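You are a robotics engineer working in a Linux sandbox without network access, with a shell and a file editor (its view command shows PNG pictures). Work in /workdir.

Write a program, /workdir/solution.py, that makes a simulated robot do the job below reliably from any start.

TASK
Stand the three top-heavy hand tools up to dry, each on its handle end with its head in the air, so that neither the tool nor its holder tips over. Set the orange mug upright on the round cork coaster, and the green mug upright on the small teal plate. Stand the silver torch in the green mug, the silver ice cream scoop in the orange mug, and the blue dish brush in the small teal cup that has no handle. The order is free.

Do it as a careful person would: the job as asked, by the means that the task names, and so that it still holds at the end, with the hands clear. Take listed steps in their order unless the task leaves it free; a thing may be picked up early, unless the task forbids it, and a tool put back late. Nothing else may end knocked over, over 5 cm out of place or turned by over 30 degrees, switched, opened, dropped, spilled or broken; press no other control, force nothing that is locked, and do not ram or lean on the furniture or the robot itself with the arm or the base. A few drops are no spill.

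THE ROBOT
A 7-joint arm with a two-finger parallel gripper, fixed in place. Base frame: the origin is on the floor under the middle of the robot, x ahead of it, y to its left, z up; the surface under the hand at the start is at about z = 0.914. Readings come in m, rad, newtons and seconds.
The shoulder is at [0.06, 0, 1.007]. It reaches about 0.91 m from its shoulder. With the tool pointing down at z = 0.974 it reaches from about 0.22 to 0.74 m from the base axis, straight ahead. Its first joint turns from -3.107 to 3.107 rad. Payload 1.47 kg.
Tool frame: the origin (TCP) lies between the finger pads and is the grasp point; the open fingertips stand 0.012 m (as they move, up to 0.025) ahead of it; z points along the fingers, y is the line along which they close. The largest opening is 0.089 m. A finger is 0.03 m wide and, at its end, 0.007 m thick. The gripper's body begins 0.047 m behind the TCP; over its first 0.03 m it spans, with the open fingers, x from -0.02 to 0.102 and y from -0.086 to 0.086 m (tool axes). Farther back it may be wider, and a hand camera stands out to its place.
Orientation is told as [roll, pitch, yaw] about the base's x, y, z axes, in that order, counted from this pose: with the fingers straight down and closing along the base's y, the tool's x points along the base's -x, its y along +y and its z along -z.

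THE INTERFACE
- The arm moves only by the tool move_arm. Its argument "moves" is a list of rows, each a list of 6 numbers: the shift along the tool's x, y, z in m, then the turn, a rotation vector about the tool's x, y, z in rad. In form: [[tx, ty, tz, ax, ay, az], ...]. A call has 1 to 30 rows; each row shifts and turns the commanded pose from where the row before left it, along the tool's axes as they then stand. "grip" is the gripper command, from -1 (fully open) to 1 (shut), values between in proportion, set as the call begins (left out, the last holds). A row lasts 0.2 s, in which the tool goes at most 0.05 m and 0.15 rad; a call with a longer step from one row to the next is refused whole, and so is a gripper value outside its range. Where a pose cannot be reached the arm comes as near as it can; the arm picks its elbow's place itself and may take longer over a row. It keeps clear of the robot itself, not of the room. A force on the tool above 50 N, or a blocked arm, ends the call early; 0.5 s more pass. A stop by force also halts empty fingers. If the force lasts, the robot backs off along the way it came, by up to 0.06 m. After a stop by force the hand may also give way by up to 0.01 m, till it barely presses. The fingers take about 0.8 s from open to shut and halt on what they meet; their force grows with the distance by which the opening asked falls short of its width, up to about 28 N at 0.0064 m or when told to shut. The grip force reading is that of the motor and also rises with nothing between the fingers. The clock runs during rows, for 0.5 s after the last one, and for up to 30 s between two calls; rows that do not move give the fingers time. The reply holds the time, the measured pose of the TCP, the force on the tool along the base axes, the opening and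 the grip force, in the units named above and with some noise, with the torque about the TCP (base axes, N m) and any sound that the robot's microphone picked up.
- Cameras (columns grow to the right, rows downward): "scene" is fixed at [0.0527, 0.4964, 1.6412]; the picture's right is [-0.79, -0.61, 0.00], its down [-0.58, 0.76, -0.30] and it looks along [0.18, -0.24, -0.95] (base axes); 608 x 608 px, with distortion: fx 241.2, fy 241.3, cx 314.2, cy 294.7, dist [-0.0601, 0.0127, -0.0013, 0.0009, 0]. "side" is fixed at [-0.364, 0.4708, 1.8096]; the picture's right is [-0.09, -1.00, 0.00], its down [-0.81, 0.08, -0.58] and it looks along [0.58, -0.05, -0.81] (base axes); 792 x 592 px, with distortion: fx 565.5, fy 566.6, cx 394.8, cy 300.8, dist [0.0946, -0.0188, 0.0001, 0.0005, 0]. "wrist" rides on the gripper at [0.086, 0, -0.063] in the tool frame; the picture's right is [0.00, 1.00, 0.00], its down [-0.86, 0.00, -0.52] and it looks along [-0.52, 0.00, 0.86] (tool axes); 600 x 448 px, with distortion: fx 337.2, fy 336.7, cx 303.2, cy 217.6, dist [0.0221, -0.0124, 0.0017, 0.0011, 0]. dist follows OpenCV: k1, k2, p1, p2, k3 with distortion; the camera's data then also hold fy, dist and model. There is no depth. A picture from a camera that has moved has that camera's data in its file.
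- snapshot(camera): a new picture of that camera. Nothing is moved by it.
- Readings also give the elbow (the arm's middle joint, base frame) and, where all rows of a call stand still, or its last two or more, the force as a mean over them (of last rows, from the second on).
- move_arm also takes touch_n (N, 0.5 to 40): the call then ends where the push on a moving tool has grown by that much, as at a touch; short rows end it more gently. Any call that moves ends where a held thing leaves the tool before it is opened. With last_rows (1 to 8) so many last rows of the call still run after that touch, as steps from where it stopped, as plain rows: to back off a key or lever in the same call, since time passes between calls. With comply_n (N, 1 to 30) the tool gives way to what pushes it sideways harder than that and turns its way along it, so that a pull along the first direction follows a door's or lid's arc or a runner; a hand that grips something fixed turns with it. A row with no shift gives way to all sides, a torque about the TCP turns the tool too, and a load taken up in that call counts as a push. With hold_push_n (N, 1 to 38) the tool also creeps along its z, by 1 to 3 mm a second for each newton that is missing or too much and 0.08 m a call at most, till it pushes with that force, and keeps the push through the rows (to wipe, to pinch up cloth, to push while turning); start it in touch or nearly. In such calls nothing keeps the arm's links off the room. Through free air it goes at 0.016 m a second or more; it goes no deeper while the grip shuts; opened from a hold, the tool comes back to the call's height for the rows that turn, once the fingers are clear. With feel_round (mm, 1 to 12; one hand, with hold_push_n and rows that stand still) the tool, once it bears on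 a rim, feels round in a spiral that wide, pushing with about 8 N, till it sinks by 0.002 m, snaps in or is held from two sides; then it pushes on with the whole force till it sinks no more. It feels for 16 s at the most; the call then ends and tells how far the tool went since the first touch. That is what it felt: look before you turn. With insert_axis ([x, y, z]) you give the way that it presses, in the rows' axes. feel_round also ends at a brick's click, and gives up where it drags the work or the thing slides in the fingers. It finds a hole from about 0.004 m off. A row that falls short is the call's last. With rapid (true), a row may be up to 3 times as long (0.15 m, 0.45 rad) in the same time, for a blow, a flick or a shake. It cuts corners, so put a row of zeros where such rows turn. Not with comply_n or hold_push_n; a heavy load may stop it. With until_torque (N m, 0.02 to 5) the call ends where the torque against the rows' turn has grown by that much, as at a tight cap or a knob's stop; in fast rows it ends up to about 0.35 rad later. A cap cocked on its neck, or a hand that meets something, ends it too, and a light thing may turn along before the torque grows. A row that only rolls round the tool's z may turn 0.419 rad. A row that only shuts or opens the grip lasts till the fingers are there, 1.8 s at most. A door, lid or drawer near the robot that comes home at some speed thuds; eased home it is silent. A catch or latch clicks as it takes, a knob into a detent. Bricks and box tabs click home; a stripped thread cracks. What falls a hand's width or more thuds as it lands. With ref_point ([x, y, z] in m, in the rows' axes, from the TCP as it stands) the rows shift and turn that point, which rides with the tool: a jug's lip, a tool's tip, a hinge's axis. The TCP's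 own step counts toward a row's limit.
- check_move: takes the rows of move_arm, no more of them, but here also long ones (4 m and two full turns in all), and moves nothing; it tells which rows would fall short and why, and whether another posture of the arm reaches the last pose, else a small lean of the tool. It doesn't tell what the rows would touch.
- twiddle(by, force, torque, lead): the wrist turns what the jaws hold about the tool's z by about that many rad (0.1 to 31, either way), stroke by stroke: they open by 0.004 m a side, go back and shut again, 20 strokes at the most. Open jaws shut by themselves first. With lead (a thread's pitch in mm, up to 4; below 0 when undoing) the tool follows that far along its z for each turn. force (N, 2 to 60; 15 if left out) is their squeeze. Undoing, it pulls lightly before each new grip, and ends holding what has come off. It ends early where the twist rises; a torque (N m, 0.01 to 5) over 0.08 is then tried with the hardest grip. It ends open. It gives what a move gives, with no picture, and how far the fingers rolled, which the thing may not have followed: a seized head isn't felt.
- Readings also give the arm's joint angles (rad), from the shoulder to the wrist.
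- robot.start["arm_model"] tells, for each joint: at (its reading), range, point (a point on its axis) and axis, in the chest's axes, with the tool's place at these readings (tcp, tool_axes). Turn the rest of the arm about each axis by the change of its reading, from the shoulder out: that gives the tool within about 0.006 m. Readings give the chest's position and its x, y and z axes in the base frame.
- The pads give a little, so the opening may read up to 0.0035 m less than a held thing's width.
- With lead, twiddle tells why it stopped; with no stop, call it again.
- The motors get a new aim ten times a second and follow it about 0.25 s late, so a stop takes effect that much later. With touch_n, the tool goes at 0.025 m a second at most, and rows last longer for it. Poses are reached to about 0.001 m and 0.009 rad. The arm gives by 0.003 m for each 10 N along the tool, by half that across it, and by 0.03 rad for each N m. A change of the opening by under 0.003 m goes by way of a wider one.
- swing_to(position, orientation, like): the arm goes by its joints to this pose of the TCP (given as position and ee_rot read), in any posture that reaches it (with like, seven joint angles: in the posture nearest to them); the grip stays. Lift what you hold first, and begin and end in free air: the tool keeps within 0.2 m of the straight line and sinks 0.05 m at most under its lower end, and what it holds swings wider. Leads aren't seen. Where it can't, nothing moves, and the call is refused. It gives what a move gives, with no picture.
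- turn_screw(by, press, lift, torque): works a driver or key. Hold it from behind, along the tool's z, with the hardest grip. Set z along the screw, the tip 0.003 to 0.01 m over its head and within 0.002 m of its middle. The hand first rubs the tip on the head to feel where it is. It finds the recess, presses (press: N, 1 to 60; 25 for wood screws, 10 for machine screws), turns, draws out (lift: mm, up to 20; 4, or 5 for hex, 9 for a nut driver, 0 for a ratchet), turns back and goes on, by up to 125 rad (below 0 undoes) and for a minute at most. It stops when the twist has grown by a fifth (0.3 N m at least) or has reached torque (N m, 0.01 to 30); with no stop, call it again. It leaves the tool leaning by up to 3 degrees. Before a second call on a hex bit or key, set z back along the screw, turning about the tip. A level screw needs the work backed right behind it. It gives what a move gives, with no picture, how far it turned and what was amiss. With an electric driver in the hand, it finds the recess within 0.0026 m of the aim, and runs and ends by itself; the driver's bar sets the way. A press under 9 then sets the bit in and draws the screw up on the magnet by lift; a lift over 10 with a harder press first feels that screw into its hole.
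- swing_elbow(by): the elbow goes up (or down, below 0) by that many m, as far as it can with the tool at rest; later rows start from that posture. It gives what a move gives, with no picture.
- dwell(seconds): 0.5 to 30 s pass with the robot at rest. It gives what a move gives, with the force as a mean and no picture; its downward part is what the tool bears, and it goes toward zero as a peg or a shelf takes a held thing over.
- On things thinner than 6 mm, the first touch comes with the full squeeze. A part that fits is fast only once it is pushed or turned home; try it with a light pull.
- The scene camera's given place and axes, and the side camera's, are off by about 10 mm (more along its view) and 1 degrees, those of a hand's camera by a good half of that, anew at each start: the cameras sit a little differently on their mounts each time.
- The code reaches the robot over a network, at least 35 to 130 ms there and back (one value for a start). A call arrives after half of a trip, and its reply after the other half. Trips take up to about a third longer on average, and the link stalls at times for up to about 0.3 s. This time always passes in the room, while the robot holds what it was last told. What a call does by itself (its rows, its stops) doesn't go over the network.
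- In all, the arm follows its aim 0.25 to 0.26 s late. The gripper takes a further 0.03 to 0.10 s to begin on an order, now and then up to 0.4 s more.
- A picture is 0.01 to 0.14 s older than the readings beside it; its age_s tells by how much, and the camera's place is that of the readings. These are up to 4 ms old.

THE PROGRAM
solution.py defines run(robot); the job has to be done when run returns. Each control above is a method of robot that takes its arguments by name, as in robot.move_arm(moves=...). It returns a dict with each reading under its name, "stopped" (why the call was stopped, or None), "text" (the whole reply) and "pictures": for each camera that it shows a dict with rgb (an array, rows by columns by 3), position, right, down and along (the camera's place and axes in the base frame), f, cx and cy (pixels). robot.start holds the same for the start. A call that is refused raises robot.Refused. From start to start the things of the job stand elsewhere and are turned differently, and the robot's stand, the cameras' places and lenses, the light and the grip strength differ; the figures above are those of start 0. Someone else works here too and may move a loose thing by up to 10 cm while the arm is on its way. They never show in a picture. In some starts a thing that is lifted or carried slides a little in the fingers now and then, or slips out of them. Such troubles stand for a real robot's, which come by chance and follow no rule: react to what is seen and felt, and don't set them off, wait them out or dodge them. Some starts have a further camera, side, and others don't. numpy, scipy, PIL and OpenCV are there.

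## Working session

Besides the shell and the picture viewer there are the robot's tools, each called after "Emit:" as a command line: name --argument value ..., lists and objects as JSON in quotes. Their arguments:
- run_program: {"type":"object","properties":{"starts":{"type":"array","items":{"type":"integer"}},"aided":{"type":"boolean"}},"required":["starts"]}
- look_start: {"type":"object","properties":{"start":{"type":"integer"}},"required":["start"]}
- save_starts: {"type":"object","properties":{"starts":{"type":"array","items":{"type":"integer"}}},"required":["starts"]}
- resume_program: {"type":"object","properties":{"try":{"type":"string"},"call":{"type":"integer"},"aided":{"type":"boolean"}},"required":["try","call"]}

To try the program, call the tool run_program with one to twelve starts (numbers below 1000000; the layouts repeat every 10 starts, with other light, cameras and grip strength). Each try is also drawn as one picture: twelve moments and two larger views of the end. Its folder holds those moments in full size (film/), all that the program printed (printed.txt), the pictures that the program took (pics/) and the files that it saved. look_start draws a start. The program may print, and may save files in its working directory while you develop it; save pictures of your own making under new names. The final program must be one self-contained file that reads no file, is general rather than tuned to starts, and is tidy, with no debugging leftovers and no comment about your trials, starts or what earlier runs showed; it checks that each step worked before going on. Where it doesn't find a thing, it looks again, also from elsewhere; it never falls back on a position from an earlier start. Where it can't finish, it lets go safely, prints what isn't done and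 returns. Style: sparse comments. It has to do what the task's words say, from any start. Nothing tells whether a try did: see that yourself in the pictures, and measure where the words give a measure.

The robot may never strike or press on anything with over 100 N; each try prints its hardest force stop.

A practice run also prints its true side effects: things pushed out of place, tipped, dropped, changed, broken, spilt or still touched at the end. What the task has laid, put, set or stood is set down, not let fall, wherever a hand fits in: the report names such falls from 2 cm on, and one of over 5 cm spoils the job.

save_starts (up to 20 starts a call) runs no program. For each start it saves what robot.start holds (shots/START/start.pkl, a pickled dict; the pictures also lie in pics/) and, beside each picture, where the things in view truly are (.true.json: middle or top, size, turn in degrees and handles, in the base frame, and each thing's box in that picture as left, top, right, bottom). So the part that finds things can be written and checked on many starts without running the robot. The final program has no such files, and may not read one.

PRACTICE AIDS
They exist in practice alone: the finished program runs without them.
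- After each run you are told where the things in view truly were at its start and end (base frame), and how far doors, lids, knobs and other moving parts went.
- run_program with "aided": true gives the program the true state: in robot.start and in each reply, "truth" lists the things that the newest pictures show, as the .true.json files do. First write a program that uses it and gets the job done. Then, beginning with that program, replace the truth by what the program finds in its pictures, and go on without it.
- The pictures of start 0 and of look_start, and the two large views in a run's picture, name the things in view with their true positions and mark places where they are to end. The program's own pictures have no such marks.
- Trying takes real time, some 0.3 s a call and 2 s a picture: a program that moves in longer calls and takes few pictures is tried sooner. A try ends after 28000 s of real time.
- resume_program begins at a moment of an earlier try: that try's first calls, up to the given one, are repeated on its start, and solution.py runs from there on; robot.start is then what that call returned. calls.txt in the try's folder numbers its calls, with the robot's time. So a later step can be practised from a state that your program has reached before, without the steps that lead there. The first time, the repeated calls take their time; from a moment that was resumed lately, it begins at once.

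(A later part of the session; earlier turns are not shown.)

```bash
cd /workdir; cat src/10_base* src/20_camera*; cat mk.sh hooks.py
```

```text
"""Put two mugs on their mats and stand a torch, a scoop and a brush in their holders."""
import copy
import functools
import itertools
from dataclasses import dataclass, replace

import cv2
import numpy as np
from scipy.ndimage import gaussian_filter1d
from scipy.optimize import least_squares
from scipy.signal import correlate
from scipy.sparse import csgraph, csr_matrix
from scipy.spatial import cKDTree
from scipy.spatial.transform import Rotation

TOP = 0.914
UP = np.array([0.0, 0.0, 1.0])
SHOULDER = np.array([0.06, 0.0, 1.007])
FINGERS_DOWN = np.diag([-1.0, 1.0, -1.0])
WIDEST = 0.089
NOTHING = np.zeros((0, 4))

ORANGE, GREEN, CUP = "orange mug", "green mug", "teal cup"
COASTER, PLATE = "cork coaster", "teal plate"
TORCH, SCOOP, BRUSH = "torch", "ice cream scoop", "dish brush"
MUGS, VESSELS, TOOLS = (ORANGE, GREEN), (ORANGE, GREEN, CUP), (TORCH, SCOOP, BRUSH)
GOAL = {ORANGE: COASTER, GREEN: PLATE, BRUSH: CUP, SCOOP: ORANGE, TORCH: GREEN}


# ---------------------------------------------------------------- geometry

def wrap(angle):
    return (angle + np.pi) % (2 * np.pi) - np.pi


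def toward(angle):
    return np.array([np.cos(angle), np.sin(angle), 0.0])


def azimuth(p):
    return np.arctan2(p[1] - SHOULDER[1], p[0] - SHOULDER[0])


def radius(p):
    return np.hypot(p[0] - SHOULDER[0], p[1] - SHOULDER[1])


def polar(angle, r, z):
    return np.r_[SHOULDER[:2] + r * toward(angle)[:2], z]


def apart(a, b):
    return np.hypot(a[0] - b[0], a[1] - b[1])


def distance(a, b):
    """How far apart two poses are, in m and in rad."""
    return np.linalg.norm((a - b)[:3, 3]), Rotation.from_matrix(a[:3, :3].T @ b[:3, :3]).magnitude()


def frame(p, yaw=0.0, rise=0.0, roll=0.0):
    """Pose at p whose x axis points along yaw and climbs by rise."""
    T = np.eye(4)
    T[:3, :3] = Rotation.from_euler("xyz", [roll, -rise, yaw]).as_matrix()
    T[:3, 3] = p
    return T


def hand_pose(p, heading, tilt):
    """Tool pose with the camera on the side of heading and the fingers tilted that way."""
    return frame(p, heading, tilt, np.pi)


def heading_of(T):
    return np.arctan2(T[0, 1], -T[1, 1])


def tilt_of(T):
    return np.arctan2(T[:3, 2] @ toward(heading_of(T)), -T[2, 2])


def yaw_of(T):
    return np.arctan2(T[1, 0], T[0, 0])


def rise_of(T):
    return np.arcsin(T[2, 0])


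def roll_of(T):
    return np.arctan2(T[2, 1], T[2, 2])


def shifted(T, by):
    T = T.copy()
    T[:3, 3] += by
    return T


def carry(T, points):
    return points @ T[:3, :3].T + T[:3, 3]


def carry_spheres(T, spheres):
    return np.c_[carry(T, spheres[:, :3]), spheres[:, 3]]


def unit(v):
    return v / (np.linalg.norm(v, axis=-1, keepdims=True) + 1e-9)


def ramp(x, low, high):
    return np.clip((x - low) / (high - low), 0, 1)


def disc(r, z, x=0.0):
    a = np.linspace(0, 2 * np.pi, 48, endpoint=False)
    return np.c_[x + r * np.cos(a), r * np.sin(a), np.full(48, z)]


def tube(*stations):
    """Circles round the x axis, each given as (x, radius) or (x, radius, z of its middle)."""
    return np.vstack([disc(r, x)[:, ::-1] + [0, 0, sum(z)] for x, r, *z in stations])


def box(xs, ys, zs):
    return np.array(list(itertools.product(xs, ys, zs)), float)


def beads(*stations, step=0.008):
    """Spheres (x, y, z, radius) strung along a line through the stations."""
    rows = np.array(stations, float)
    return np.vstack([np.linspace(a, b, int(np.linalg.norm((b - a)[:3]) / step) + 2)
                      for a, b in zip(rows, rows[1:])])


def fingertip(width):
    """How far the tips stand ahead of the TCP at this opening."""
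    return 0.055 * np.sqrt(1 - ((width / 2 - 0.009) / 0.055) ** 2) - 0.030


# ---------------------------------------------------------------- the things

@dataclass(frozen=True)
class Shape:
    """Tools have their origin at the handle end and x toward the head; the rest stand on theirs."""
    colour: str
    height: float          # of the outline seen from above
    spheres: np.ndarray
    parts: tuple = ()      # convex pieces
    hollows: tuple = ()    # loops with the colour outside them or, on metal, darkness inside
    grooves: tuple = ()    # dark circles round the axis
    radius: float = 0.0
    floor: float = 0.0     # height of the face that carries another thing
    rolls: tuple = (0.0,)  # the ways in which a tool can lie
    balance: float = 0.105  # where along a tool its weight acts


def hoops(*stations, thickness=0.008):
    """Spheres round the z axis, each hoop given as (outer radius, height)."""
    centres = np.vstack([disc(r - thickness, z)[::1 if r > 0.045 else 3] for r, z in stations])
    return np.c_[centres, np.full(len(centres), thickness)]


def mug_shape(colour):
    wall = hoops(*[(0.04, z) for z in np.linspace(0.008, 0.087, 6)])
    return Shape(colour, 0.095, np.vstack([wall, HANDLE]), hollows=(disc(0.0365, 0.094),), radius=0.04, floor=0.006)


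MUG_BODY = np.vstack([disc(0.04, 0), disc(0.04, 0.095)])
HANDLE = beads((0.04, 0, 0.078, 0.006), (0.071, 0, 0.074, 0.007), (0.071, 0, 0.03, 0.007), (0.04, 0, 0.022, 0.006))
BOWL = np.vstack([disc(0.024 * np.cos(a), 0.007 - 0.024 * np.sin(a), 0.166) for a in np.linspace(0, 1.5, 8)])
SHAPES = {
    ORANGE: mug_shape("orange"),
    GREEN: mug_shape("green"),
    CUP: Shape("teal", 0.075, hoops(*[(0.032, z) for z in np.linspace(0.008, 0.067, 5)]),
               (np.vstack([disc(0.026, 0), disc(0.0312, 0.074)]),), radius=0.032, floor=0.004),
    PLATE: Shape("teal", 0.023, hoops((0.1, 0.015), (0.085, 0.01), (0.06, -0.003), (0.035, -0.003)),
                 (disc(0.1, 0.023),), radius=0.1, floor=0.005),
    COASTER: Shape("cork", 0.007, hoops((0.048, 0.003), (0.03, 0.003), thickness=0.004),
                   (disc(0.0475, 0.005),), radius=0.048, floor=0.007),
    TORCH: Shape("metal", 0.02,
                 beads((0.012, 0, 0, 0.0155), (0.1, 0, 0, 0.0155), (0.13, 0, 0, 0.022), (0.149, 0, 0, 0.022)),
                 (tube((0, 0.0135), (0.003, 0.015), (0.108, 0.015)),
                  tube((0.106, 0.015), (0.128, 0.022), (0.165, 0.022), (0.167, 0.0205))),
                 hollows=(tube((0.167, 0.0195))[::-1],),
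                 grooves=tuple(tube((x, 0.022)) for x in (0.135, 0.141, 0.147)), balance=0.136),
    SCOOP: Shape("metal", 0.017,
                 np.vstack([beads((0.012, 0, 0, 0.0125), (0.065, 0, 0, 0.0125), (0.1, 0, 0, 0.009), (0.14, 0, 0, 0.009)),
                            np.c_[disc(0.012, -0.005, 0.166)[::6], np.full(8, 0.012)]]),
                 (tube((0, 0.003), (0.004, 0.009), (0.012, 0.0125), (0.05, 0.013), (0.07, 0.0122), (0.095, 0.009)),
                  tube((0.09, 0.009), (0.118, 0.008)), tube((0.114, 0.008), (0.146, 0.009)), BOWL),
                 hollows=(disc(0.0225, 0.007, 0.166),), rolls=(0.0, np.pi)),
    BRUSH: Shape("brush", 0.016,
                 beads((0.006, 0, 0, 0.007), (0.07, 0, 0.003, 0.007), (0.112, 0, 0.011, 0.007),
                       (0.126, 0, 0.007, 0.014), (0.158, 0, 0.007, 0.0145)),
                 (tube((0, 0.007), (0.072, 0.007, 0.003)), tube((0.068, 0.007, 0.003), (0.12, 0.007, 0.012)),
                  np.vstack([box((0.116, 0.17), (-0.011, 0.011), (0.01, 0.017)),
                             box((0.119, 0.167), (-0.014, 0.014), (0.01, 0.017)),
                             box((0.119, 0.167), (-0.011, 0.011), (0.007, 0.02))]),
                  box((0.121, 0.165), (-0.0115, 0.0115), (-0.007, 0.008))),
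                 rolls=(0.0, np.pi, 1.45, -1.45)),
}


def middle_of(name, T):
    return carry(T, np.array([0.09 if name in TOOLS else 0.0, 0, 0]))


def spheres_of(poses):
    return np.vstack([NOTHING] + [carry_spheres(T, SHAPES[name].spheres) for name, T in poses.items()])


def without(poses, *names):
    return {name: T for name, T in poses.items() if name not in names}


def resting(name, p, yaw=0.0, roll=0.0, under=NOTHING, bias=0.0):
    """How a thing rests with its middle over p: on the counter, or if a tool also on the spheres under it."""
    if name not in TOOLS:
        return frame([p[0], p[1], TOP], yaw)
    own = SHAPES[name].spheres - [0.09, 0, 0, 0]
    level = carry_spheres(frame([p[0], p[1], 0], yaw, 0, roll), own)
    off, touch = np.linalg.norm(level[:, None, :2] - under[:, :2], axis=2), own[:, 3:] + under[:, 3]
    borne = (under[:, 2] + np.sqrt(np.abs(touch ** 2 - off ** 2))) * (off < touch - 0.005)
    needed = np.maximum(borne.max(1, initial=0), TOP + own[:, 3]) - level[:, 2]
    rises = np.linspace(-0.5, 0.5, 201)
    heights = (needed - rises[:, None] * own[:, 0]).max(1)
    k = (heights + (SHAPES[name].balance + bias - 0.09) * rises).argmin()
    return frame([p[0], p[1], heights[k]], yaw, rises[k], roll) @ frame([-0.09, 0, 0])


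# ---------------------------------------------------------------- pictures

def plane_grid(centre, half, step, z):
    ticks = np.arange(-round(half / step), round(half / step) + 1) * step
    x, y = np.meshgrid(centre[0] + ticks, centre[1] + ticks)
    return np.dstack([x, y, np.full(x.shape, z)])


def lookup(image, uv):
    uv = uv.astype(np.float32)
    return cv2.remap(image, uv[..., 0], uv[..., 1], cv2.INTER_LINEAR)


def blur(image, sigma):
    return cv2.GaussianBlur(image, (0, 0), sigma)


def square(n):
    return np.ones((n, n), np.uint8)


def finger_parts(width):
    half, tip = width / 2, fingertip(width)
    finger = (box((-0.014, 0.014), (half, half + 0.007), (tip - 0.05, tip)),
              box((-0.016, 0.016), (half, half + 0.014), (tip - 0.05, tip - 0.018)),
              np.vstack([box((-0.018, 0.018), (half + 0.006, half + 0.026), (tip - 0.046,)),
                         box((-0.02, 0.02), (max(half - 0.02, 0), half + 0.042), (tip - 0.075,))]))
    return [part * [1, side, 1] for part in finger for side in (1, -1)]


def camera_pose(picture):
    T = frame(picture["position"])
    T[:3, :3] = Rotation.from_matrix(np.stack([picture[k] for k in ("right", "down", "along")], 1)).as_matrix()
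    return T


class View:
    """A picture of the wrist camera with the hand's pose and opening."""

    def __init__(self, picture, hand, width):
        self.rgb = np.ascontiguousarray(picture["rgb"][..., :3])
        self.size = self.rgb.shape[:2]
        self.hand, self.width = hand, width
        self.K = np.array([[picture["f"], 0, picture["cx"]],
                           [0, picture.get("fy", picture["f"]), picture["cy"]], [0, 0, 1.0]])
        self.dist = np.array(picture.get("dist", np.zeros(5)), float)
        self.given = camera_pose(picture)
        self.layers = {}
        self.remount(np.zeros(6))

    def remount(self, error):
        p, R = self.given[:3, 3], self.given[:3, :3]
        self.p, self.R = p + R @ error[:3], R @ Rotation.from_rotvec(error[3:]).as_matrix()
        self.clear = self.whole = cv2.erode(np.ones(self.size, np.float32), square(7), borderValue=0)
        self.clear = self.behind([carry(self.hand, part) for part in finger_parts(self.width)], 3).clear

    def behind(self, parts, pixels=6):
        """This view with what the convex parts cover marked as not clear."""
        view = copy.copy(self)
        view.clear = self.clear.copy()
        for part in parts:
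            hull = cv2.convexHull(self.project(part).astype(np.int32))
            cv2.fillConvexPoly(view.clear, hull, 0)
            cv2.polylines(view.clear, [hull], True, 0, 2 * pixels)
        return view

    def project(self, points):
        c = (points - self.p) @ self.R
        x, y = (c[..., i] / np.maximum(c[..., 2], 1e-3) for i in (0, 1))
        k1, k2, p1, p2, k3 = self.dist
        r = np.minimum(x * x + y * y, 3.5)
        gain = 1 + r * (k1 + r * (k2 + r * k3))
        u = x * gain + 2 * p1 * x * y + p2 * (r + 2 * x * x) * (r < 3.5)
        v = y * gain + 2 * p2 * x * y + p1 * (r + 2 * y * y) * (r < 3.5)
        return np.clip(np.stack([u, v], -1) * self.K.diagonal()[:2] + self.K[:2, 2], -3000, 3000)

    def rays(self, uv):
        xy = cv2.undistortPoints(np.array(uv, float).reshape(-1, 1, 2), self.K, self.dist)[:, 0]
        return np.c_[xy, np.ones(len(xy))]

    def hit(self, rays, z=TOP):
        d = rays @ self.R.T
        return self.p + d * ((z - self.p[2]) / np.minimum(d[:, 2], -0.05))[:, None]

    def middle(self):
        return self.hit(np.array([[0.0, 0.0, 1.0]]))[0]

    def sample(self, name, points):
        return lookup(self.layer(name), self.project(points))

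    def shows(self, points):
        return lookup(self.clear, self.project(points))

    def layer(self, name):
        if name not in self.layers:
            self.layers[name] = LAYERS[name](self).astype(np.float32)
        return self.layers[name]


def balanced(view):
    """Colours divided by that of the counter."""
    pixels = view.rgb[::4, ::4].reshape(-1, 3).astype(float)
    high = pixels.max(1)
    pale = (high >= np.percentile(high, 45)) & (high < 248) & (np.ptp(pixels, axis=1) < 0.25 * high)
    return view.rgb / np.maximum(np.median(pixels[pale], 0) if pale.sum() > 200 else 180.0, 40.0)


def tone(view):
    """Hue in degrees, saturation and brightness."""
    colour = blur(view.layer("balanced"), 0.7)
    log = np.log(colour + 0.08)
    a, b = log[..., 0] - log[..., 1], log[..., 2] - log[..., 1]
    return np.dstack([np.degrees(np.arctan2(b, a)) % 360, np.hypot(a, b), colour.mean(2)])


def tinted(hues, saturations, darkest):
    def layer(view):
        hue, saturation, value = cv2.split(view.layer("tone"))
        return (ramp(hue, hues[0] - 5, hues[0]) * ramp(hue, hues[1] + 5, hues[1])
                * ramp(saturation, *saturations) * ramp(value, 0.6 * darkest, darkest))
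    return layer


def shade(view):
    return np.log(view.layer("balanced").mean(2) + 0.1)


def smooth(view):
    return blur(np.log(view.layer("balanced") + 0.15), 1.0)


def cork(view):
    log = np.log(blur(view.layer("balanced"), 1.3) + 0.08)
    a, b = log[..., 0] - log[..., 1], log[..., 2] - log[..., 1]
    grain = blur(np.abs(view.layer("shade") - cv2.medianBlur(view.layer("shade"), 5)), 2.5)
    return (ramp(a - b, 0.09, 0.2) * ramp(a - b, 0.6, 0.45) * ramp(a + b, -0.16, -0.08) * ramp(a + b, 0.12, 0.06)
            * ramp(log[..., 1], -1.3, -0.9) * ramp(grain, 0.006, 0.018))


def detail(view):
    """Fine changes of brightness, in which soft shadows hardly show."""
    return blur(view.layer("shade"), 0.8) - 0.9 * blur(view.layer("shade"), 2.5)


def slope(view):
    return np.dstack([cv2.Sobel(view.layer("detail"), -1, 1, 0), cv2.Sobel(view.layer("detail"), -1, 0, 1)]) / 8


def grey(view):
    """Without colour and not amid darkness."""
    coloured = cv2.dilate(ramp(blur(view.layer("tone")[..., 1], 1), 0.15, 0.3), square(5))
    return (1 - coloured) * ramp(blur(view.layer("bare"), 10), 0.15, 0.5)


def bare(view):
    """Pale, even and without colour, like the counter."""
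    _, saturation, value = (cv2.medianBlur(c, 5) for c in cv2.split(view.layer("tone")))
    return ramp(saturation, 0.16, 0.1) * ramp(value, 0.3, 0.45)


def specks(view):
    plain = cv2.medianBlur(view.rgb, 11).astype(np.float32)
    level = plain.mean(2)
    even = (level > 70) & (np.ptp(plain, axis=2) < 0.25 * level)
    even &= cv2.morphologyEx(level, cv2.MORPH_GRADIENT, square(7)) < 14
    even = cv2.erode(even.astype(np.uint8), square(5), borderValue=0)
    fine = blur(view.layer("shade"), 0.7)
    return np.dstack([np.clip(blur(fine, 3) - fine, -0.15, 0.15) * even, even])


def brush(view):
    return np.maximum(view.layer("blue"), view.layer("yellow"))


LAYERS = {
    "balanced": balanced, "tone": tone, "shade": shade, "smooth": smooth, "slope": slope, "specks": specks,
    "bare": bare, "grey": grey, "detail": detail, "cork": cork, "brush": brush,
    "orange": tinted((303, 340), (0.18, 0.45), 0.15),
    "green": tinted((205, 245), (0.06, 0.2), 0.1),
    "teal": tinted((171, 192), (0.08, 0.4), 0.05),
    "blue": tinted((150, 168), (0.08, 0.28), 0.3),
    "yellow": tinted((255, 285), (0.1, 0.28), 0.3),
}


def speck_pairs(a, b, reach):
    """Rays of two views that meet the same specks of the counter."""
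    step, n, r = 0.001, 24, round(reach / 0.001)
    if apart(a.middle(), b.middle()) > 0.4:
        return None
    grid = plane_grid((a.middle() + b.middle()) / 2, 0.28, step, TOP)
    A, B = a.sample("specks", grid), b.sample("specks", grid)
    pairs = []
    for i, j in itertools.product(range(n + r, len(grid) - n - r, 40), repeat=2):
        patch = np.s_[i - n:i + n + 1, j - n:j + n + 1]
        if min(A[patch][..., 1].mean(), B[patch][..., 1].mean()) < 0.85:
            continue
        around = B[i - n - r:i + n + r + 1, j - n - r:j + n + r + 1, 0]
        match = cv2.matchTemplate(around.copy(), A[patch][..., 0].copy(), cv2.TM_CCOEFF_NORMED)
        y, x = np.unravel_index(match.argmax(), match.shape)
        if match[y, x] > 0.5 and 0 < min(x, y) and max(x, y) < 2 * r:
            fine = [0.5 * (lo - hi) / (lo - 2 * mid + hi - 1e-9)
                    for lo, mid, hi in (match[y, x - 1:x + 2], match[y - 1:y + 2, x])]
            pairs.append((grid[i, j], grid[i, j] + step * np.array([x - r + fine[0], y - r + fine[1], 0])))
    if len(pairs) < 4:
        return None
    pairs = np.array(pairs)
    return a, b, a.rays(a.project(pairs[:, 0])), b.rays(b.project(pairs[:, 1]))


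def calibrate(views):
    """The wrist camera's error on its mount, from the counter seen in overlapping pictures."""
    error = np.zeros(6)

    def misfit(e):
        for view in views:
            view.remount(e)
        gaps = [(a.hit(ra) - b.hit(rb))[:, :2].ravel() / 0.0004 for a, b, ra, rb in matched]
        return np.concatenate(gaps + [e[:3] / 0.01, e[3:] / 0.02])

    for reach, loss in ((0.03, "soft_l1"), (0.006, "cauchy")):
        matched = [m for a, b in itertools.combinations(views, 2) if (m := speck_pairs(a, b, reach))]
        error = least_squares(misfit, error, loss=loss, x_scale=0.01).x
        misfit(error)
    return error
#!/bin/bash
cd /workdir
if [ "$1" = final ]; then cat src/*.py > solution.py
elif [ "$1" = drops ]; then cat src/*.py hooks.py | sed "s/^#DROPS/_DROPS.update({n: random.SystemRandom().randrange(2, 20 if n in MUGS else 48) for n in GOAL if random.SystemRandom().random() < ${2:-0.6}})/" > solution.py
elif [ "$1" = late ]; then cat src/*.py hooks.py | sed "s/^#DROPS/_DROPS.update({n: -1 for n in TOOLS})/" > solution.py
else cat src/*.py hooks.py > solution.py; fi
python -c "import ast;ast.parse(open('solution.py').read())"; wc -l solution.py


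# ---------------------------------------------------------------- development log (not in the final program)
import pickle, sys, time, traceback
np.set_printoptions(precision=3, suppress=True, linewidth=200)
_F = open("log.txt", "w")
_LOG = []
import os, random
_DROPS = {}
#DROPS
def _maybe_drop(s, k):
    j = s.job; st = _stack()
    if j.held not in _DROPS or "travel" not in st or "deliver" not in st: return None
    rows = k["moves"]; n = _DROPS[j.held]
    if n < 0:
        if tilt_of(j.arm.hand) < 1.2: return None
        n = 1
    if n >= len(rows):
        _DROPS[j.held] -= len(rows); return None
    del _DROPS[j.held]
    r = s.r.move_arm(moves=rows[:max(n, 1)])
    _P("DROP", j.held, n, r["position"], round(tilt_of(frame(np.zeros(3)) @ _H(r)), 2))
    s.r.move_arm(moves=[[0.0] * 6], grip=float(np.clip(1 - 2 * (r["gripper_width"] + 0.02) / WIDEST, -1, 1)))
    s.r.dwell(seconds=0.5)
    s.r.move_arm(moves=[list(_H(r)[2, :3] * 0.0) + [0.0] * 3])
    r = s.r.move_arm(moves=[[0.0] * 6], grip=1.0); r["stopped"] = "injected drop"
    return r
def _H(r):
    T = np.eye(4); T[:3, :3] = Rotation.from_euler("xyz", r["ee_rot"]).as_matrix() @ FINGERS_DOWN; return T
def _P(*a): print(*a, file=_F, flush=True)
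def _stack():
    return ">".join(f.name for f in traceback.extract_stack()[:-2] if hasattr(Job, f.name) and f.name not in ("work", "look", "move", "attempt"))
class _Spy:
    def __init__(s, robot):
        s.r, s.start, s.Refused, s.last, s.n, s.job, s.t = robot, robot.start, robot.Refused, robot.start, 0, None, time.process_time()
    def __getattr__(s, name):
        def call(**k):
            s.n += 1
            cpu = time.process_time() - s.t
            r = _maybe_drop(s, k) if name == "move_arm" and s.job and s.job.held and _DROPS else None
            r = r or getattr(s.r, name)(**k)
            if name == "snapshot":
                j = s.job
                _LOG.append(dict(tag=_stack(), cam=k["camera"], pic=r["pictures"][k["camera"]], truth=r.get("truth"), n=s.n,
                                 last={a: b for a, b in s.last.items() if a not in ("pictures",)},
                                 poses={a: b.copy() for a, b in j.scene.poses.items()}, held=j.held, grip=j.grip, mount=j.mount, lost=set(j.scene.lost)))
                _P(s.n, "pic", len(_LOG) - 1, _stack())
            elif "position" in r:
                s.last = r
                _P(s.n, r["clock"], f"cpu{cpu:.1f}", name[:5], _stack(), len(k.get("moves", ())), {a: round(b, 2) for a, b in k.items() if a in ("grip", "touch_n")}, r["position"], "w", r["gripper_width"], "F", r["contact_force"],
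                   "el", r["elbow"][2], "J", [round(a, 1) for a in r["joint angles"]], *(["STOP", r["stopped"][:90]] if r["stopped"] else []),
                   *[f"!! {a}: {b}" for a, b in r.items() if "reach" in a or "sound" in a or "heard" in a or "micro" in a])
            s.t = time.process_time()
            return r
        return call
_spot = Scene.spot
def _spot2(self, views, name, least, wanted=False):
    old = self.poses.get(name)
    best = [0]
    cand = self.candidates
    def spy(*a):
        for s in cand(*a):
            best[0] = max(best[0], s.merit); yield s
    self.candidates = spy
    ok = _spot(self, views, name, least, wanted)
    del self.candidates
    T = self.poses.get(name)
    if ok and (wanted or old is None or apart(middle_of(name, old), middle_of(name, T)) > 0.004): _P("   spot", name, f"{best[0]:.2f}", middle_of(name, T), np.degrees([yaw_of(T), rise_of(T), roll_of(T)]).round())
    elif not ok and least < SURE: _P("   NOT SEEN", name, f"{best[0]:.2f}")
    return ok
Scene.spot = _spot2
_slid = slid
def slid(view, edges_at, T, than):
    s = _slid(view, edges_at, T, than); d = distance(T, (s or than).pose)
    _P(f"   in_hand {(s or than).match:.2f} still {than.match:.2f} foot moved {d[0] * 1000:.1f} mm {np.degrees(d[1]):.1f} deg"); return s
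_follow = Marks.follow
def _follow2(self, view):
    g = _LOG[-1]["seen_grip"] = _follow(self, view); return g
Marks.follow = _follow2
_route = best_route
def best_route(start, goal, spheres, cargo, obstacles):
    cost, way = _route(start, goal, spheres, cargo, obstacles)
    if len(cargo) and _stack().endswith("travel"):
        low = [carry_spheres(h, cargo) for h in way]
        _P(f"   route {cost:.1f} sway {sway(np.array(way)).max():.0f} h", *[f"{100 * ((l[:, 2] - l[:, 3]).min() - TOP):.0f}" for l in low[::2]])
    return cost, way
_init = Trouble.__init__
def _tinit(self, *a):
    _P("TROUBLE", *a, _stack()); Exception.__init__(self, *a)
Trouble.__init__ = _tinit
_let_go = Job.let_go
def _let_go2(self, T):
    _P(f"NOTE touch {self.held[:5]} {1000 * ((self.arm.hand @ self.grip)[2, 3] - T[2, 3]):.0f}"); _let_go(self, T)
Job.let_go = _let_go2
def run(robot):
    spy = _Spy(robot); t = time.process_time()
    try:
        spy.job = Job(spy); spy.job.work()
    except Exception:
        _P(traceback.format_exc()); print(traceback.format_exc()[-500:])
    finally:
        _P("END cpu", round(time.process_time() - t), spy.job.mount, {a: b[:3, 3] for a, b in spy.job.scene.poses.items()})
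        pickle.dump(_LOG, open("log.pkl", "wb")); pickle.dump(vars(spy.job.scene), open("scene.pkl", "wb"))
```

```bash
cd /workdir; cat src/30_finding.py
```

```text
# ---------------------------------------------------------------- finding things

CONTOUR, HOLLOW, GROOVE = range(3)
CELL = 0.003
SLIDING = np.array([0.008, 0.002, 0.008, 0.1, 0.15, 0.03])
SETTLING, CREEPING = SLIDING * [0.4, 1, 0.4, 1, 0.1, 1], SLIDING * [0.1, 0.3, 0.1, 0.3, 0.04, 0.3]
BARREL = ("bare", box(np.linspace(0.01, 0.13, 12), np.linspace(-0.02, 0.02, 5), (0,)))
LEANING = {TORCH: (0.024, 0.47), SCOOP: (0.03, 0.61), BRUSH: (0.019, 0.57)}
CORES = {TORCH: BARREL, SCOOP: BARREL, COASTER: ("cork", np.vstack([disc(0.015, 0.007), disc(0.03, 0.007)]))}


@dataclass
class Sighting:
    pose: np.ndarray
    match: float           # how well the visible outline lies on edges of the right kind, 0 to 1
    seen: float            # share of the outline that is visible
    edges: tuple = (0, 0, 0)  # mean strength of the visible edges of each kind

    @property
    def merit(self):
        return self.match * min(self.seen + 0.15, 1)


def silhouettes(view, parts, T):
    """Each convex part's outline as a loop of points in the room."""
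    placed = [carry(T, part) for part in parts]
    return [p[cv2.convexHull(view.project(p).astype(np.float32), returnPoints=False)[:, 0]] for p in placed]


def covered(view, loops, uv, grow=0.0):
    """Which picture points lie inside any of the loops."""
    result = np.zeros(uv.shape[:-1], bool)
    for loop in loops:
        corners = view.project(loop)
        sides = np.roll(corners, -1, 0) - corners
        inward = sides[:, ::-1] * [-1, 1] / (np.linalg.norm(sides, axis=1, keepdims=True) + 1e-9)
        result |= (uv @ inward.T - (corners * inward).sum(1) > -grow).all(-1)
    return result


def solids(poses):
    """The convex parts of these things in the room."""
    return [carry(T, part) for name, T in poses.items() for part in SHAPES[name].parts or (MUG_BODY, HANDLE[:, :3])]


def trace(view, loop):
    """Evenly spaced points on a loop, and its outward normals in the picture."""
    closed = np.vstack([loop, loop[:1]])
    sides = np.diff(view.project(closed), axis=0)
    length = np.r_[0, np.cumsum(np.linalg.norm(sides, axis=1))]
    at = np.linspace(0, length[-1], int(np.clip(length[-1] / 4, 12, 120)), endpoint=False)
    normals = sides[np.searchsorted(length[:-1], at, "right") - 1][:, ::-1] * [1, -1] + 1e-9
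    return (np.stack([np.interp(at, length, closed[:, k]) for k in range(3)], 1),
            normals / np.linalg.norm(normals, axis=1, keepdims=True))


def outline(view, shape, T):
    """Points on a thing's edges, their normals in the picture and their kinds."""
    hulls, pieces = silhouettes(view, shape.parts, T), []
    for hull in hulls:
        p, n = trace(view, hull)
        keep = ~covered(view, [other for other in hulls if other is not hull], view.project(p), 0.5)
        pieces.append((p[keep], n[keep], CONTOUR))
    for loop in shape.hollows:
        p = carry(T, loop)
        if unit(np.cross(p[1] - p[0], p[2] - p[1]) * 1e6) @ unit(view.p - p.mean(0)) > 0.3 or not hulls:
            pieces.append((*trace(view, silhouettes(view, [loop], T)[0]), HOLLOW))
    for loop in shape.grooves:
        p = carry(T, loop)
        across = (view.project(np.roll(p, 1, 0)) - view.project(np.roll(p, -1, 0)))[:, ::-1] * [1, -1] + 1e-9
        facing = (p - p.mean(0)) @ (view.p - p.mean(0))
        keep = facing > 0.4 * facing.max()
        pieces.append((p[keep], across[keep] / np.linalg.norm(across[keep], axis=1, keepdims=True), GROOVE))
    points, normals, kinds = zip(*pieces)
    return np.vstack(points), np.vstack(normals), np.repeat(kinds, [len(p) for p in points])


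def edge_profiles(view, colour, at, normals, kinds):
    """How much each picture point looks like an edge of its kind, 0 to 1."""
    n = normals[:, None]

    def soft(x, half):
        return np.maximum(x, 0) / (np.abs(x) + half)

    def beside(name, pixels):
        return lookup(view.layer(name), at + pixels * n)

    if colour != "metal":
        reach = np.where(kinds == HOLLOW, -1, 1)[:, None, None] * (2.5 if colour == "cork" else 1.5)
        return np.clip(beside(colour, -reach) - beside(colour, reach), 0, 1)
    slopes = beside("slope", 0)
    across, along = (slopes * n).sum(-1), (slopes * n[..., ::-1] * [1, -1]).sum(-1)
    inner, outer = beside("shade", -1.8), beside("shade", 1.8)
    return np.choose(kinds[:, None], [soft(np.abs(across) - np.abs(along), 0.01) * np.where(across < 0, 1, 0.4),
                                      soft(outer - inner, 0.15),
                                      soft(np.minimum(inner, outer) - beside("shade", 0), 0.03)])


def nudge(pivot, change):
    """The motion by change (shift and turn) in the axes of pivot."""
    M = np.eye(4)
    M[:3, :3], M[:3, 3] = Rotation.from_rotvec(change[3:]).as_matrix(), change[:3]
    return pivot @ M @ np.linalg.inv(pivot)


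def edge_rates(view, points, normals, pivot, ways):
    """By how many pixels each point moves along its normal for each way of moving about pivot."""
    uv = view.project(points)
    return 100 * np.stack([((view.project(carry(nudge(pivot, way / 100), points)) - uv) * normals).sum(1)
                           for way in ways], 1)


def fit_outline(view, shape, T, pivot, spans):
    """Move T within spans (shifts and turns about pivot) till the outline lies on the picture's edges."""
    ways = np.diag(spans)[np.flatnonzero(spans)]
    count = 15 if len(ways) > 2 else 41
    ticks = np.array(list(itertools.product(np.linspace(-1, 1, count), repeat=len(ways))), np.float32)
    for scale in (1, 0.45, 0.1):
        points, normals, kinds = outline(view, shape, T)
        if not len(points):
            return Sighting(T, 0.0, 0.0)
        rates = scale * edge_rates(view, points, normals, pivot, ways).astype(np.float32)
        reach = int(min(np.abs(rates).sum(1).max(), 150)) + 3
        at = view.project(points)[:, None] + normals[:, None] * np.arange(-2 * reach, 2 * reach + 1)[:, None] / 2
        visible = lookup(view.clear, at)
        edges = edge_profiles(view, shape.colour, at, normals, kinds) * visible
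        edges = gaussian_filter1d(edges, np.clip(2.5 * np.abs(rates).mean() / count, 1, 12), axis=1)
        index = np.clip(2 * (rates @ ticks.T + reach) + 0.5, 0, 4 * reach).astype(np.int32)
        weights = np.array([1, 0.4, 0.5])[kinds] / np.bincount(kinds)[kinds]
        best = (weights @ np.take_along_axis(edges, index, 1) - 0.001 * (ticks ** 2).sum(1)).argmax()
        T = nudge(pivot, scale * ticks[best] @ ways) @ T
    rows = np.arange(len(points))
    shown, found = visible[rows, index[:, best]] > 0.5, edges[rows, index[:, best]]
    strengths = [found[shown & (kinds == k)].sum() / max((shown & (kinds == k)).sum(), 8) for k in range(3)]
    contour, hollow, groove = strengths
    if shape.colour != "metal":
        match = ramp(found[shown], 0, 0.55).sum() / max(shown.sum(), 1)
    elif shape.grooves:
        match = ramp(contour, 0.22, 0.44) * ramp(groove, 0.14, 0.35)
    else:
        match = ramp(contour, 0.3, 0.6) * (ramp(hollow, 0.1, 0.45) if HOLLOW in kinds else 0.85)
    return Sighting(T, float(match), float(shown.mean()), strengths)


def edges_near(view, points, normals, sigma):
    """For each point: the pixels along its normal to the edges about it, their pull, and the sharpness right there."""
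    steps, n = np.linspace(-2.5, 2.5, 41) * sigma, normals[:, None]
    at = view.project(points)[:, None] + n * steps[:, None]
    across, along = (np.abs(lookup(view.layer("smooth"), at + d) - lookup(view.layer("smooth"), at - d)).max(-1)
                     for d in (n, n[..., ::-1] * [1, -1]))
    edges = np.maximum(across - along, 0)
    edges *= lookup(view.whole, at) / (edges + 0.08)
    pulls = edges ** 2 * np.exp(-0.5 * (steps / sigma) ** 2) + 1e-9
    return pulls @ steps / pulls.sum(1), pulls.sum(1), (edges * np.exp(-0.5 * (steps / 2.5) ** 2)).max(1)


def snap(view, edges_at, T, play, start=(0, 0, 0, 0, 0, 0)):
    """Draw a held tool's edges onto the picture's; play limits its shifts and turns between the pads."""
    pinch, change = view.hand.copy(), np.array(start, float)
    pinch[:3, 3] = T[:3, 3] + T[:3, 0] * ((pinch - T)[:3, 3] @ T[:3, 0])
    for sigma in (8, 6, 4, 3, 2, 1.5, 1.5):
        points, normals, kinds = edges_at(nudge(pinch, change * play) @ T)
        rates = edge_rates(view, points, normals, pinch, np.diag(play))
        offsets, pulls, sharpness = edges_near(view, points, normals, sigma)
        worth = np.where(kinds == HOLLOW, 2, 1) * lookup(view.whole, view.project(points[None]))[0] + 1e-9
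        weighted = rates.T * worth * pulls / (pulls + 0.5) / (2 * sigma ** 2)
        change += 1.3 * np.linalg.solve(weighted @ rates + np.eye(6), weighted @ offsets - change)
    return Sighting(nudge(pinch, change * play) @ T, np.average(sharpness, weights=worth) - 0.01 * change @ change, 1)


def slid(view, edges_at, T, than):
    """A new pose of a held tool that fits the picture clearly better than a given sighting, if there is one."""
    best = max((snap(view, edges_at, T, SLIDING, (x, 0, z, 0, turn, 0))
                for x, z, turn in itertools.product((0, -1), (0, 1), (0, 1, -1))), key=lambda s: s.match)
    return best if best.match > max(than.match + 0.11, 0.45) else None


class Marks:
    """The edges of a tool as they show when it has just been gripped, by which its slides are followed."""

    def __init__(self, view, name, T):
        edges_at = functools.partial(outline, view, SHAPES[name])
        fit = snap(view, edges_at, T, SETTLING)
        if (moved := slid(view, edges_at, T, fit)) and moved.match > fit.match + 0.2:
            fit, T = moved, moved.pose
        points, normals, kinds = edges_at(fit.pose)
        pixel = normals @ view.R[:, :2].T * ((points - view.p) @ view.R[:, 2:]) / view.K[0, 0]
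        for sigma in (4, 3, 2, 1.5, 1.5):
            offsets, _, sharpness = edges_near(view, points, normals, sigma)
            points = points + pixel * offsets[:, None]
        keep = sharpness >= min(0.4, np.median(sharpness))
        self.pairs, self.kinds = carry(np.linalg.inv(T), np.stack([points, points + pixel])[:, keep]), kinds[keep]
        self.grip = np.linalg.inv(view.hand) @ T

    def follow(self, view):
        """The tool's pose in the hand by this view."""
        def edges_at(pose):
            inner, outer = carry(pose, self.pairs)
            return inner, unit(view.project(outer) - view.project(inner)), self.kinds

        T = view.hand @ self.grip
        still = snap(view, edges_at, T, CREEPING)
        self.grip = np.linalg.inv(view.hand) @ (slid(view, edges_at, T, still) or still).pose
        return self.grip


def coarse(image):
    """A millimetre map averaged over cells of CELL."""
    k = round(CELL / 0.001)
    n = len(image) // k
    return image[:n * k, :n * k].reshape(n, k, n, k).mean((1, 3))


def directions(image):
    """Edges as complex numbers of length up to 1 at twice their angle, so that their sign drops out."""
    g = (cv2.Sobel(image, -1, 1, 0) + 1j * cv2.Sobel(image, -1, 0, 1)) / 8
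    return g * g / (np.abs(g) ** 2 + 0.012 ** 2)


@functools.lru_cache(None)
def template(name, yaw):
    """What a thing looks like from above: its edge directions if of metal, else where its colour is and is not."""
    shape, T = SHAPES[name], frame(np.zeros(3), yaw)
    n = 3 * int(((shape.radius or 0.1) + 0.02) / CELL) + 1
    drawing = np.zeros((2 * n + 1, 2 * n + 1), np.uint8)

    def corners(part):
        xy = (carry(T, part) - middle_of(name, T))[:, :2] * 1000 + n
        return cv2.convexHull(np.rint(xy * 16).astype(np.int32))

    for part in shape.parts:
        cv2.fillConvexPoly(drawing, corners(part), 1, shift=4)
    if shape.colour == "metal":
        cv2.polylines(drawing, [corners(mark) for mark in shape.hollows + shape.grooves], True, 0, 2, shift=4)
        edges = directions(0.1 * blur(drawing.astype(np.float32), 1.2))
        return (coarse(edges / np.abs(edges).sum()) * 9).astype(np.complex64)
    if name in MUGS:
        r = np.hypot(*np.mgrid[-n:n + 1, -n:n + 1]) / 1000
        drawing, beside = np.abs(r - 0.0385) < 0.002, np.abs(r - 0.029) < 0.004
    else:
        beside = np.abs(cv2.distanceTransform(1 - drawing, cv2.DIST_L2, 3) - 9) < 6
    return (coarse(drawing / drawing.sum() - 0.8 * beside / beside.sum()) * 9).astype(np.float32)


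def guesses(view, name, allowed):
    """Places and turns at which the view, spread out flat, looks like the thing."""
    shape = SHAPES[name]
    grid = plane_grid(view.middle(), 0.46, CELL, TOP + shape.height)
    uv = view.project(grid).astype(np.float32)
    fine = cv2.resize(uv, None, fx=3, fy=3)
    if shape.colour == "metal":
        flat = coarse(directions(lookup(view.layer("detail"), fine))) * lookup(view.layer("grey"), uv)
    else:
        flat = coarse(lookup(view.layer(shape.colour), fine))
    flat = flat * lookup(view.clear, uv)
    if np.abs(flat).sum() * CELL ** 2 < 0.0004:
        return
    yaws = np.linspace(0, 2 * np.pi, 60, endpoint=False) if name in TOOLS else np.zeros(1)
    scores = np.stack([correlate(flat, template(name, yaw), "same", "fft").real for yaw in yaws])
    scores *= (np.linalg.norm(grid - view.middle(), axis=2) < 0.36) & allowed(grid)
    least = max(0.5 * scores.max(), 0.1)
    for _ in range(4):
        k, i, j = np.unravel_index(scores.argmax(), scores.shape)
        if scores[k, i, j] < least:
            return
        yield grid[i, j], yaws[k]
        scores[np.abs(wrap(yaws - yaws[k])) < 0.5] *= np.linalg.norm(grid - grid[i, j], axis=2) > 0.03


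def bristles(view, T):
    """How well the head of the brush shows blue and yellow where it should."""
    ring = np.array([[0, 0.02], [0.014, 0.0135], [-0.014, 0.0135], [0.0115, 0], [-0.0115, 0], [0, -0.007]])
    points = carry(T, np.stack([np.c_[np.full(6, x), ring] for x in (0.13, 0.143, 0.156)]))
    facing = ramp((unit(points - points.mean(1, keepdims=True)) * unit(view.p - points)).sum(-1), 0.45, 0.8)
    blue = view.sample("blue", points)
    return np.average(np.where(ring[:, 1] > 0.01, blue, 1 - blue), weights=facing * view.shows(points) + 1e-6)


def gleam(view, T):
    """How clearly the scoop's handle and the back of its bowl mirror the lights."""
    handle = box(np.linspace(0.015, 0.13, 12), np.linspace(-0.008, 0.008, 7), (0,)).reshape(12, 7, 3)
    bowl = np.stack([disc(r, -0.01, 0.166) for r in (0.005, 0.01, 0.015, 0.02)])
    handle, bowl = (view.sample("shade", carry(T, points)) for points in (handle, bowl))
    return ramp(np.ptp(handle.mean(0)), 0.1, 0.25) * ramp(bowl.std(), 0.08, 0.17)


def settle(view, name, T):
    """Fit a thing that rests on a level face, starting from pose T."""
    spans = [0.012, 0.009, 0, 0, 0, 0.12] if name in TOOLS else [0.03, 0.03, 0, 0, 0, 0]
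    sighting = fit_outline(view, SHAPES[name], T, frame(middle_of(name, T), yaw_of(T)), spans)
    if name == SCOOP and T[2, 2] < 0:
        sighting.match = 0.72 * ramp(sighting.edges[CONTOUR], 0.28, 0.5) * gleam(view, sighting.pose)
    if name in CORES:
        layer, points = CORES[name]
        points = carry(sighting.pose, points)[None]
        sighting.match *= ramp(np.average(view.sample(layer, points), weights=view.shows(points) + 1e-6), 0.3, 0.65)
    if name == BRUSH:
        sighting.match *= 0.5 + 0.5 * ramp(bristles(view, sighting.pose), 0.2, 0.8)
    return sighting


def sightings(view, name, T, under):
    """The thing fitted near pose T, and if a tool also in the other ways that it can lie there."""
    first = settle(view, name, T)
    yield first
    if name in TOOLS and first.edges[CONTOUR] > 0.22:
        p, yaw, tried = middle_of(name, first.pose), yaw_of(first.pose), [first.pose]
        for roll in SHAPES[name].rolls if first.edges[HOLLOW] < 0.41 else (0.0,):
            ways = [resting(name, p, yaw, roll)]
            if not np.allclose(ways[0], resting(name, p, yaw, roll, under)):
                ways += [resting(name, p, yaw, roll, under, bias) for bias in (-0.03, 0, 0.015)]
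            for way in ways:
                if not any(np.less(distance(way, other), (0.003, 0.04)).all() for other in tried):
                    tried.append(way)
                    yield settle(view, name, way)


def leaning(view, name, holder):
    """The tool fitted as it leans in its holder, every way round that shows its head."""
    shape, (foot, lean) = SHAPES[name], LEANING[name]
    floor = holder[:3, 3] + (SHAPES[GOAL[name]].floor + 0.005) * UP
    head = shape.spheres[shape.spheres[:, 0] > 0.13, :3]
    for heading, roll in itertools.product(np.arange(12) * np.pi / 6, shape.rolls):
        T = frame(floor - foot * toward(heading), heading, np.pi / 2 - lean, roll)
        if view.shows(carry(T, head)[None]).mean() > 0.5:
            fit = fit_outline(view, shape, T, frame(floor, heading), [0, 0, 0.006, 0, 0.08, 0.27])
            seen = view.shows(carry(fit.pose, head)[None]).mean() * ramp(fit.seen, 0.2, 0.45)
            yield Sighting(fit.pose, np.sqrt(fit.match), seen)


def on_end(view, near, holder):
    """The torch fitted as it stands on its tail, as it may after a fall."""
    for p in plane_grid(near, 0.05, 0.05, TOP).reshape(-1, 3):
        fit = fit_outline(view, SHAPES[TORCH], frame(p, azimuth(p), np.pi / 2), frame(p), [0.03, 0.03, 0, 0, 0, 0])
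        fit.match = 0.7 * ramp(fit.edges[CONTOUR], 0.22, 0.35) * ramp(fit.edges[HOLLOW], 0.28, 0.52)
        if apart(fit.pose[:3, 3], holder[:3, 3]) > 0.075:
            yield fit


def handle_yaw(views, name, T):
    """The turn of a mug that puts its handle where the views show its colour."""
    shape, yaws = SHAPES[name], np.linspace(-np.pi, np.pi, 120, endpoint=False)
    handles = np.stack([carry(frame(T[:3, 3], yaw), HANDLE[:, :3]) for yaw in yaws])
    votes = np.zeros(len(yaws))
    for view in views:
        body = silhouettes(view, [MUG_BODY], T)
        free = ~covered(view, body, view.project(handles), 3) * view.shows(handles)
        votes += (free * (view.sample(shape.colour, handles) - 0.4)).sum(1)
    return yaws[gaussian_filter1d(votes, 1, mode="wrap").argmax()]


def counter_edge(views):
    """Direction and distance from the shoulder of the line at which the bare counter begins."""
    grid = plane_grid(SHOULDER, 0.7, 0.005, TOP)
    seen = [view.shows(grid) for view in views]
    evidence = sum(s * (2 * view.sample("bare", grid) - 1) for s, view in zip(seen, views)) / np.maximum(sum(seen), 1)
    normals, steps = np.linspace(-2, 2, 161), []
    for normal in normals:
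        depth = np.clip((grid - SHOULDER) @ toward(normal) / 0.005, 0, 101).astype(int)
        profile = np.bincount(depth.ravel(), evidence.ravel(), 102)[1:-1]
        steps.append(np.correlate(profile, np.repeat([-1, 1], 6), "valid"))
    i, j = np.unravel_index(np.argmax(steps), np.shape(steps))
    return normals[i], (j + 7) * 0.005


def standing_clutter(views, poses, edge):
    """Spheres at the back of the counter through which no view sees bare counter."""
    grid = plane_grid(SHOULDER, 1.0, 0.025, TOP)
    standing = (grid - SHOULDER) @ toward(edge[0]) - edge[1] > 0.28
    things = [carry(T, SHAPES[name].spheres[:, :3]) for name, T in poses.items()]
    loops = [silhouettes(view, things, np.eye(4)) for view in views]
    spheres = []
    for height in np.arange(0, 0.34, 0.03):
        points, blocked = grid + height * UP, np.zeros(standing.shape, bool)
        for view, known in zip(views, loops):
            seen = (view.shows(points) > 0.9) & ~covered(view, known, view.project(points), 14)
            bare = view.sample("bare", points) > 0.5
            blocked |= seen & ~bare
            standing &= ~(seen & bare)
        if height == 0:
            standing &= blocked
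        spheres.append(points[standing])
    centres = np.vstack(spheres)
    return np.c_[centres, np.full(len(centres), 0.015)]


def free_ground(views, poses, edge):
    """A map in cells of 5 mm of the distance to the counter's edge, the sink or clutter."""
    grid = plane_grid(SHOULDER, 1.0, 0.005, TOP)
    votes = sum(view.behind(solids(poses), 10).shows(grid) * (2 * view.sample("bare", grid) - 1) for view in views)
    taken = cKDTree(spheres_of(poses)[:, :2]).query(grid[..., :2], distance_upper_bound=0.05)[0] < 0.05
    free = ((votes > 0) | taken & (votes > -0.5)) & ((grid - SHOULDER) @ toward(edge[0]) > edge[1])
    free = cv2.morphologyEx(cv2.medianBlur(free.astype(np.uint8), 7), cv2.MORPH_CLOSE, square(5))
    _, labels, sizes, _ = cv2.connectedComponentsWithStats(cv2.morphologyEx(free, cv2.MORPH_OPEN, square(9)))
    main = labels == sizes[1:, cv2.CC_STAT_AREA].argmax() + 1
    return 0.005 * cv2.distanceTransform(main.astype(np.uint8), cv2.DIST_L2, 3)


LIKELY, SURE = 0.5, 0.75
ON_MAT = {ORANGE: 0.008, GREEN: 0.014}


def stands(name, T):
    return name in TOOLS and rise_of(T) > 0.8


class Scene:
    """What is known of the counter and the things on it."""

    def __init__(self):
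        self.poses, self.lost = {}, set(SHAPES)
        self.clutter, self.ground = NOTHING, np.ones((401, 401), np.float32)

    def room(self, points):
        """How far the points are from the counter's edge, the sink or clutter."""
        cells = np.clip(np.rint((points[..., :2] - SHOULDER[:2] + 1) / 0.005), 0, 400).astype(int)
        return self.ground[cells[..., 1], cells[..., 0]]

    def done(self, name, slack=0.005):
        if name in self.lost or GOAL[name] in self.lost:
            return False
        off = apart(self.poses[name][:3, 3], self.poses[GOAL[name]][:3, 3])
        return off < ON_MAT[name] + slack if name in MUGS else stands(name, self.poses[name]) and off < 0.045

    def fell(self, name, T):
        """A thing has slipped from pose T; it and whatever stands near by must be found anew."""
        p = middle_of(name, T)
        self.poses[name] = resting(name, p, yaw_of(T))
        self.lost |= {name} | {n for n, pose in self.poses.items()
                               if (n in VESSELS or stands(n, pose)) and apart(pose[:3, 3], p) < 0.2}

    def floor_for(self, p):
        for mat in (COASTER, PLATE):
            if mat in self.poses and apart(p, self.poses[mat][:3, 3]) < 0.45 * SHAPES[mat].radius + 0.01:
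                return TOP + SHAPES[mat].floor
        return TOP

    def candidates(self, view, name, wanted):
        """Sightings of a thing: first where it was, and if that is in doubt all over the view."""
        others = without(self.poses, name, *self.lost)
        cover = {n: T for n, T in others.items() if stands(n, T) or name not in VESSELS and n not in (COASTER, PLATE)}
        view = view.behind(solids(cover), 3)
        under = spheres_of({n: T for n, T in others.items() if n not in VESSELS and not stands(n, T)})
        if name in self.poses and not stands(name, self.poses[name]):
            again = list(sightings(view, name, self.poses[name], under))
            yield from again
            if max(sighting.merit for sighting in again) > SURE:
                return
        for p, yaw in guesses(view, name, lambda points: self.room(points) > 0):
            for sighting in sightings(view, name, resting(name, p, yaw), under):
                if self.room(middle_of(name, sighting.pose)) > 0.012:
                    yield sighting
        if wanted and name in TOOLS and GOAL[name] in others:
            yield from leaning(view, name, others[GOAL[name]])
            if name == TORCH and name in self.poses:
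                yield from on_end(view, middle_of(name, self.poses[name]), others[GOAL[name]])

    def spot(self, views, name, least, wanted=False):
        """Place a thing by its best sighting in the views; returns whether that is good enough."""
        found = [(s, view) for view in views for s in self.candidates(view, name, wanted) if s.merit > least]
        if not found:
            return False
        best, view = max(found, key=lambda f: f[0].merit - 0.2 * apart(f[1].p, middle_of(name, f[0].pose)))
        T = best.pose
        if name in MUGS:
            rim = view.rays(view.project(carry(T, SHAPES[name].height * UP)))
            p = view.hit(rim, self.floor_for(T[:3, 3]) + SHAPES[name].height)[0] - SHAPES[name].height * UP
            T = frame(p, handle_yaw(views, name, frame(p)))
        self.poses[name] = T
        self.lost.discard(name)
        return True

    def take_in(self, view, wanted, held=None):
        """Update the things that the view shows; returns whether the wanted one is among them."""
        for name, T in without(self.poses, wanted, held).items():
            if not stands(name, T) and apart(middle_of(name, T), view.middle()) < 0.35:
                self.spot([view], name, SURE)
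        return self.spot([view], wanted, LIKELY, True)
```

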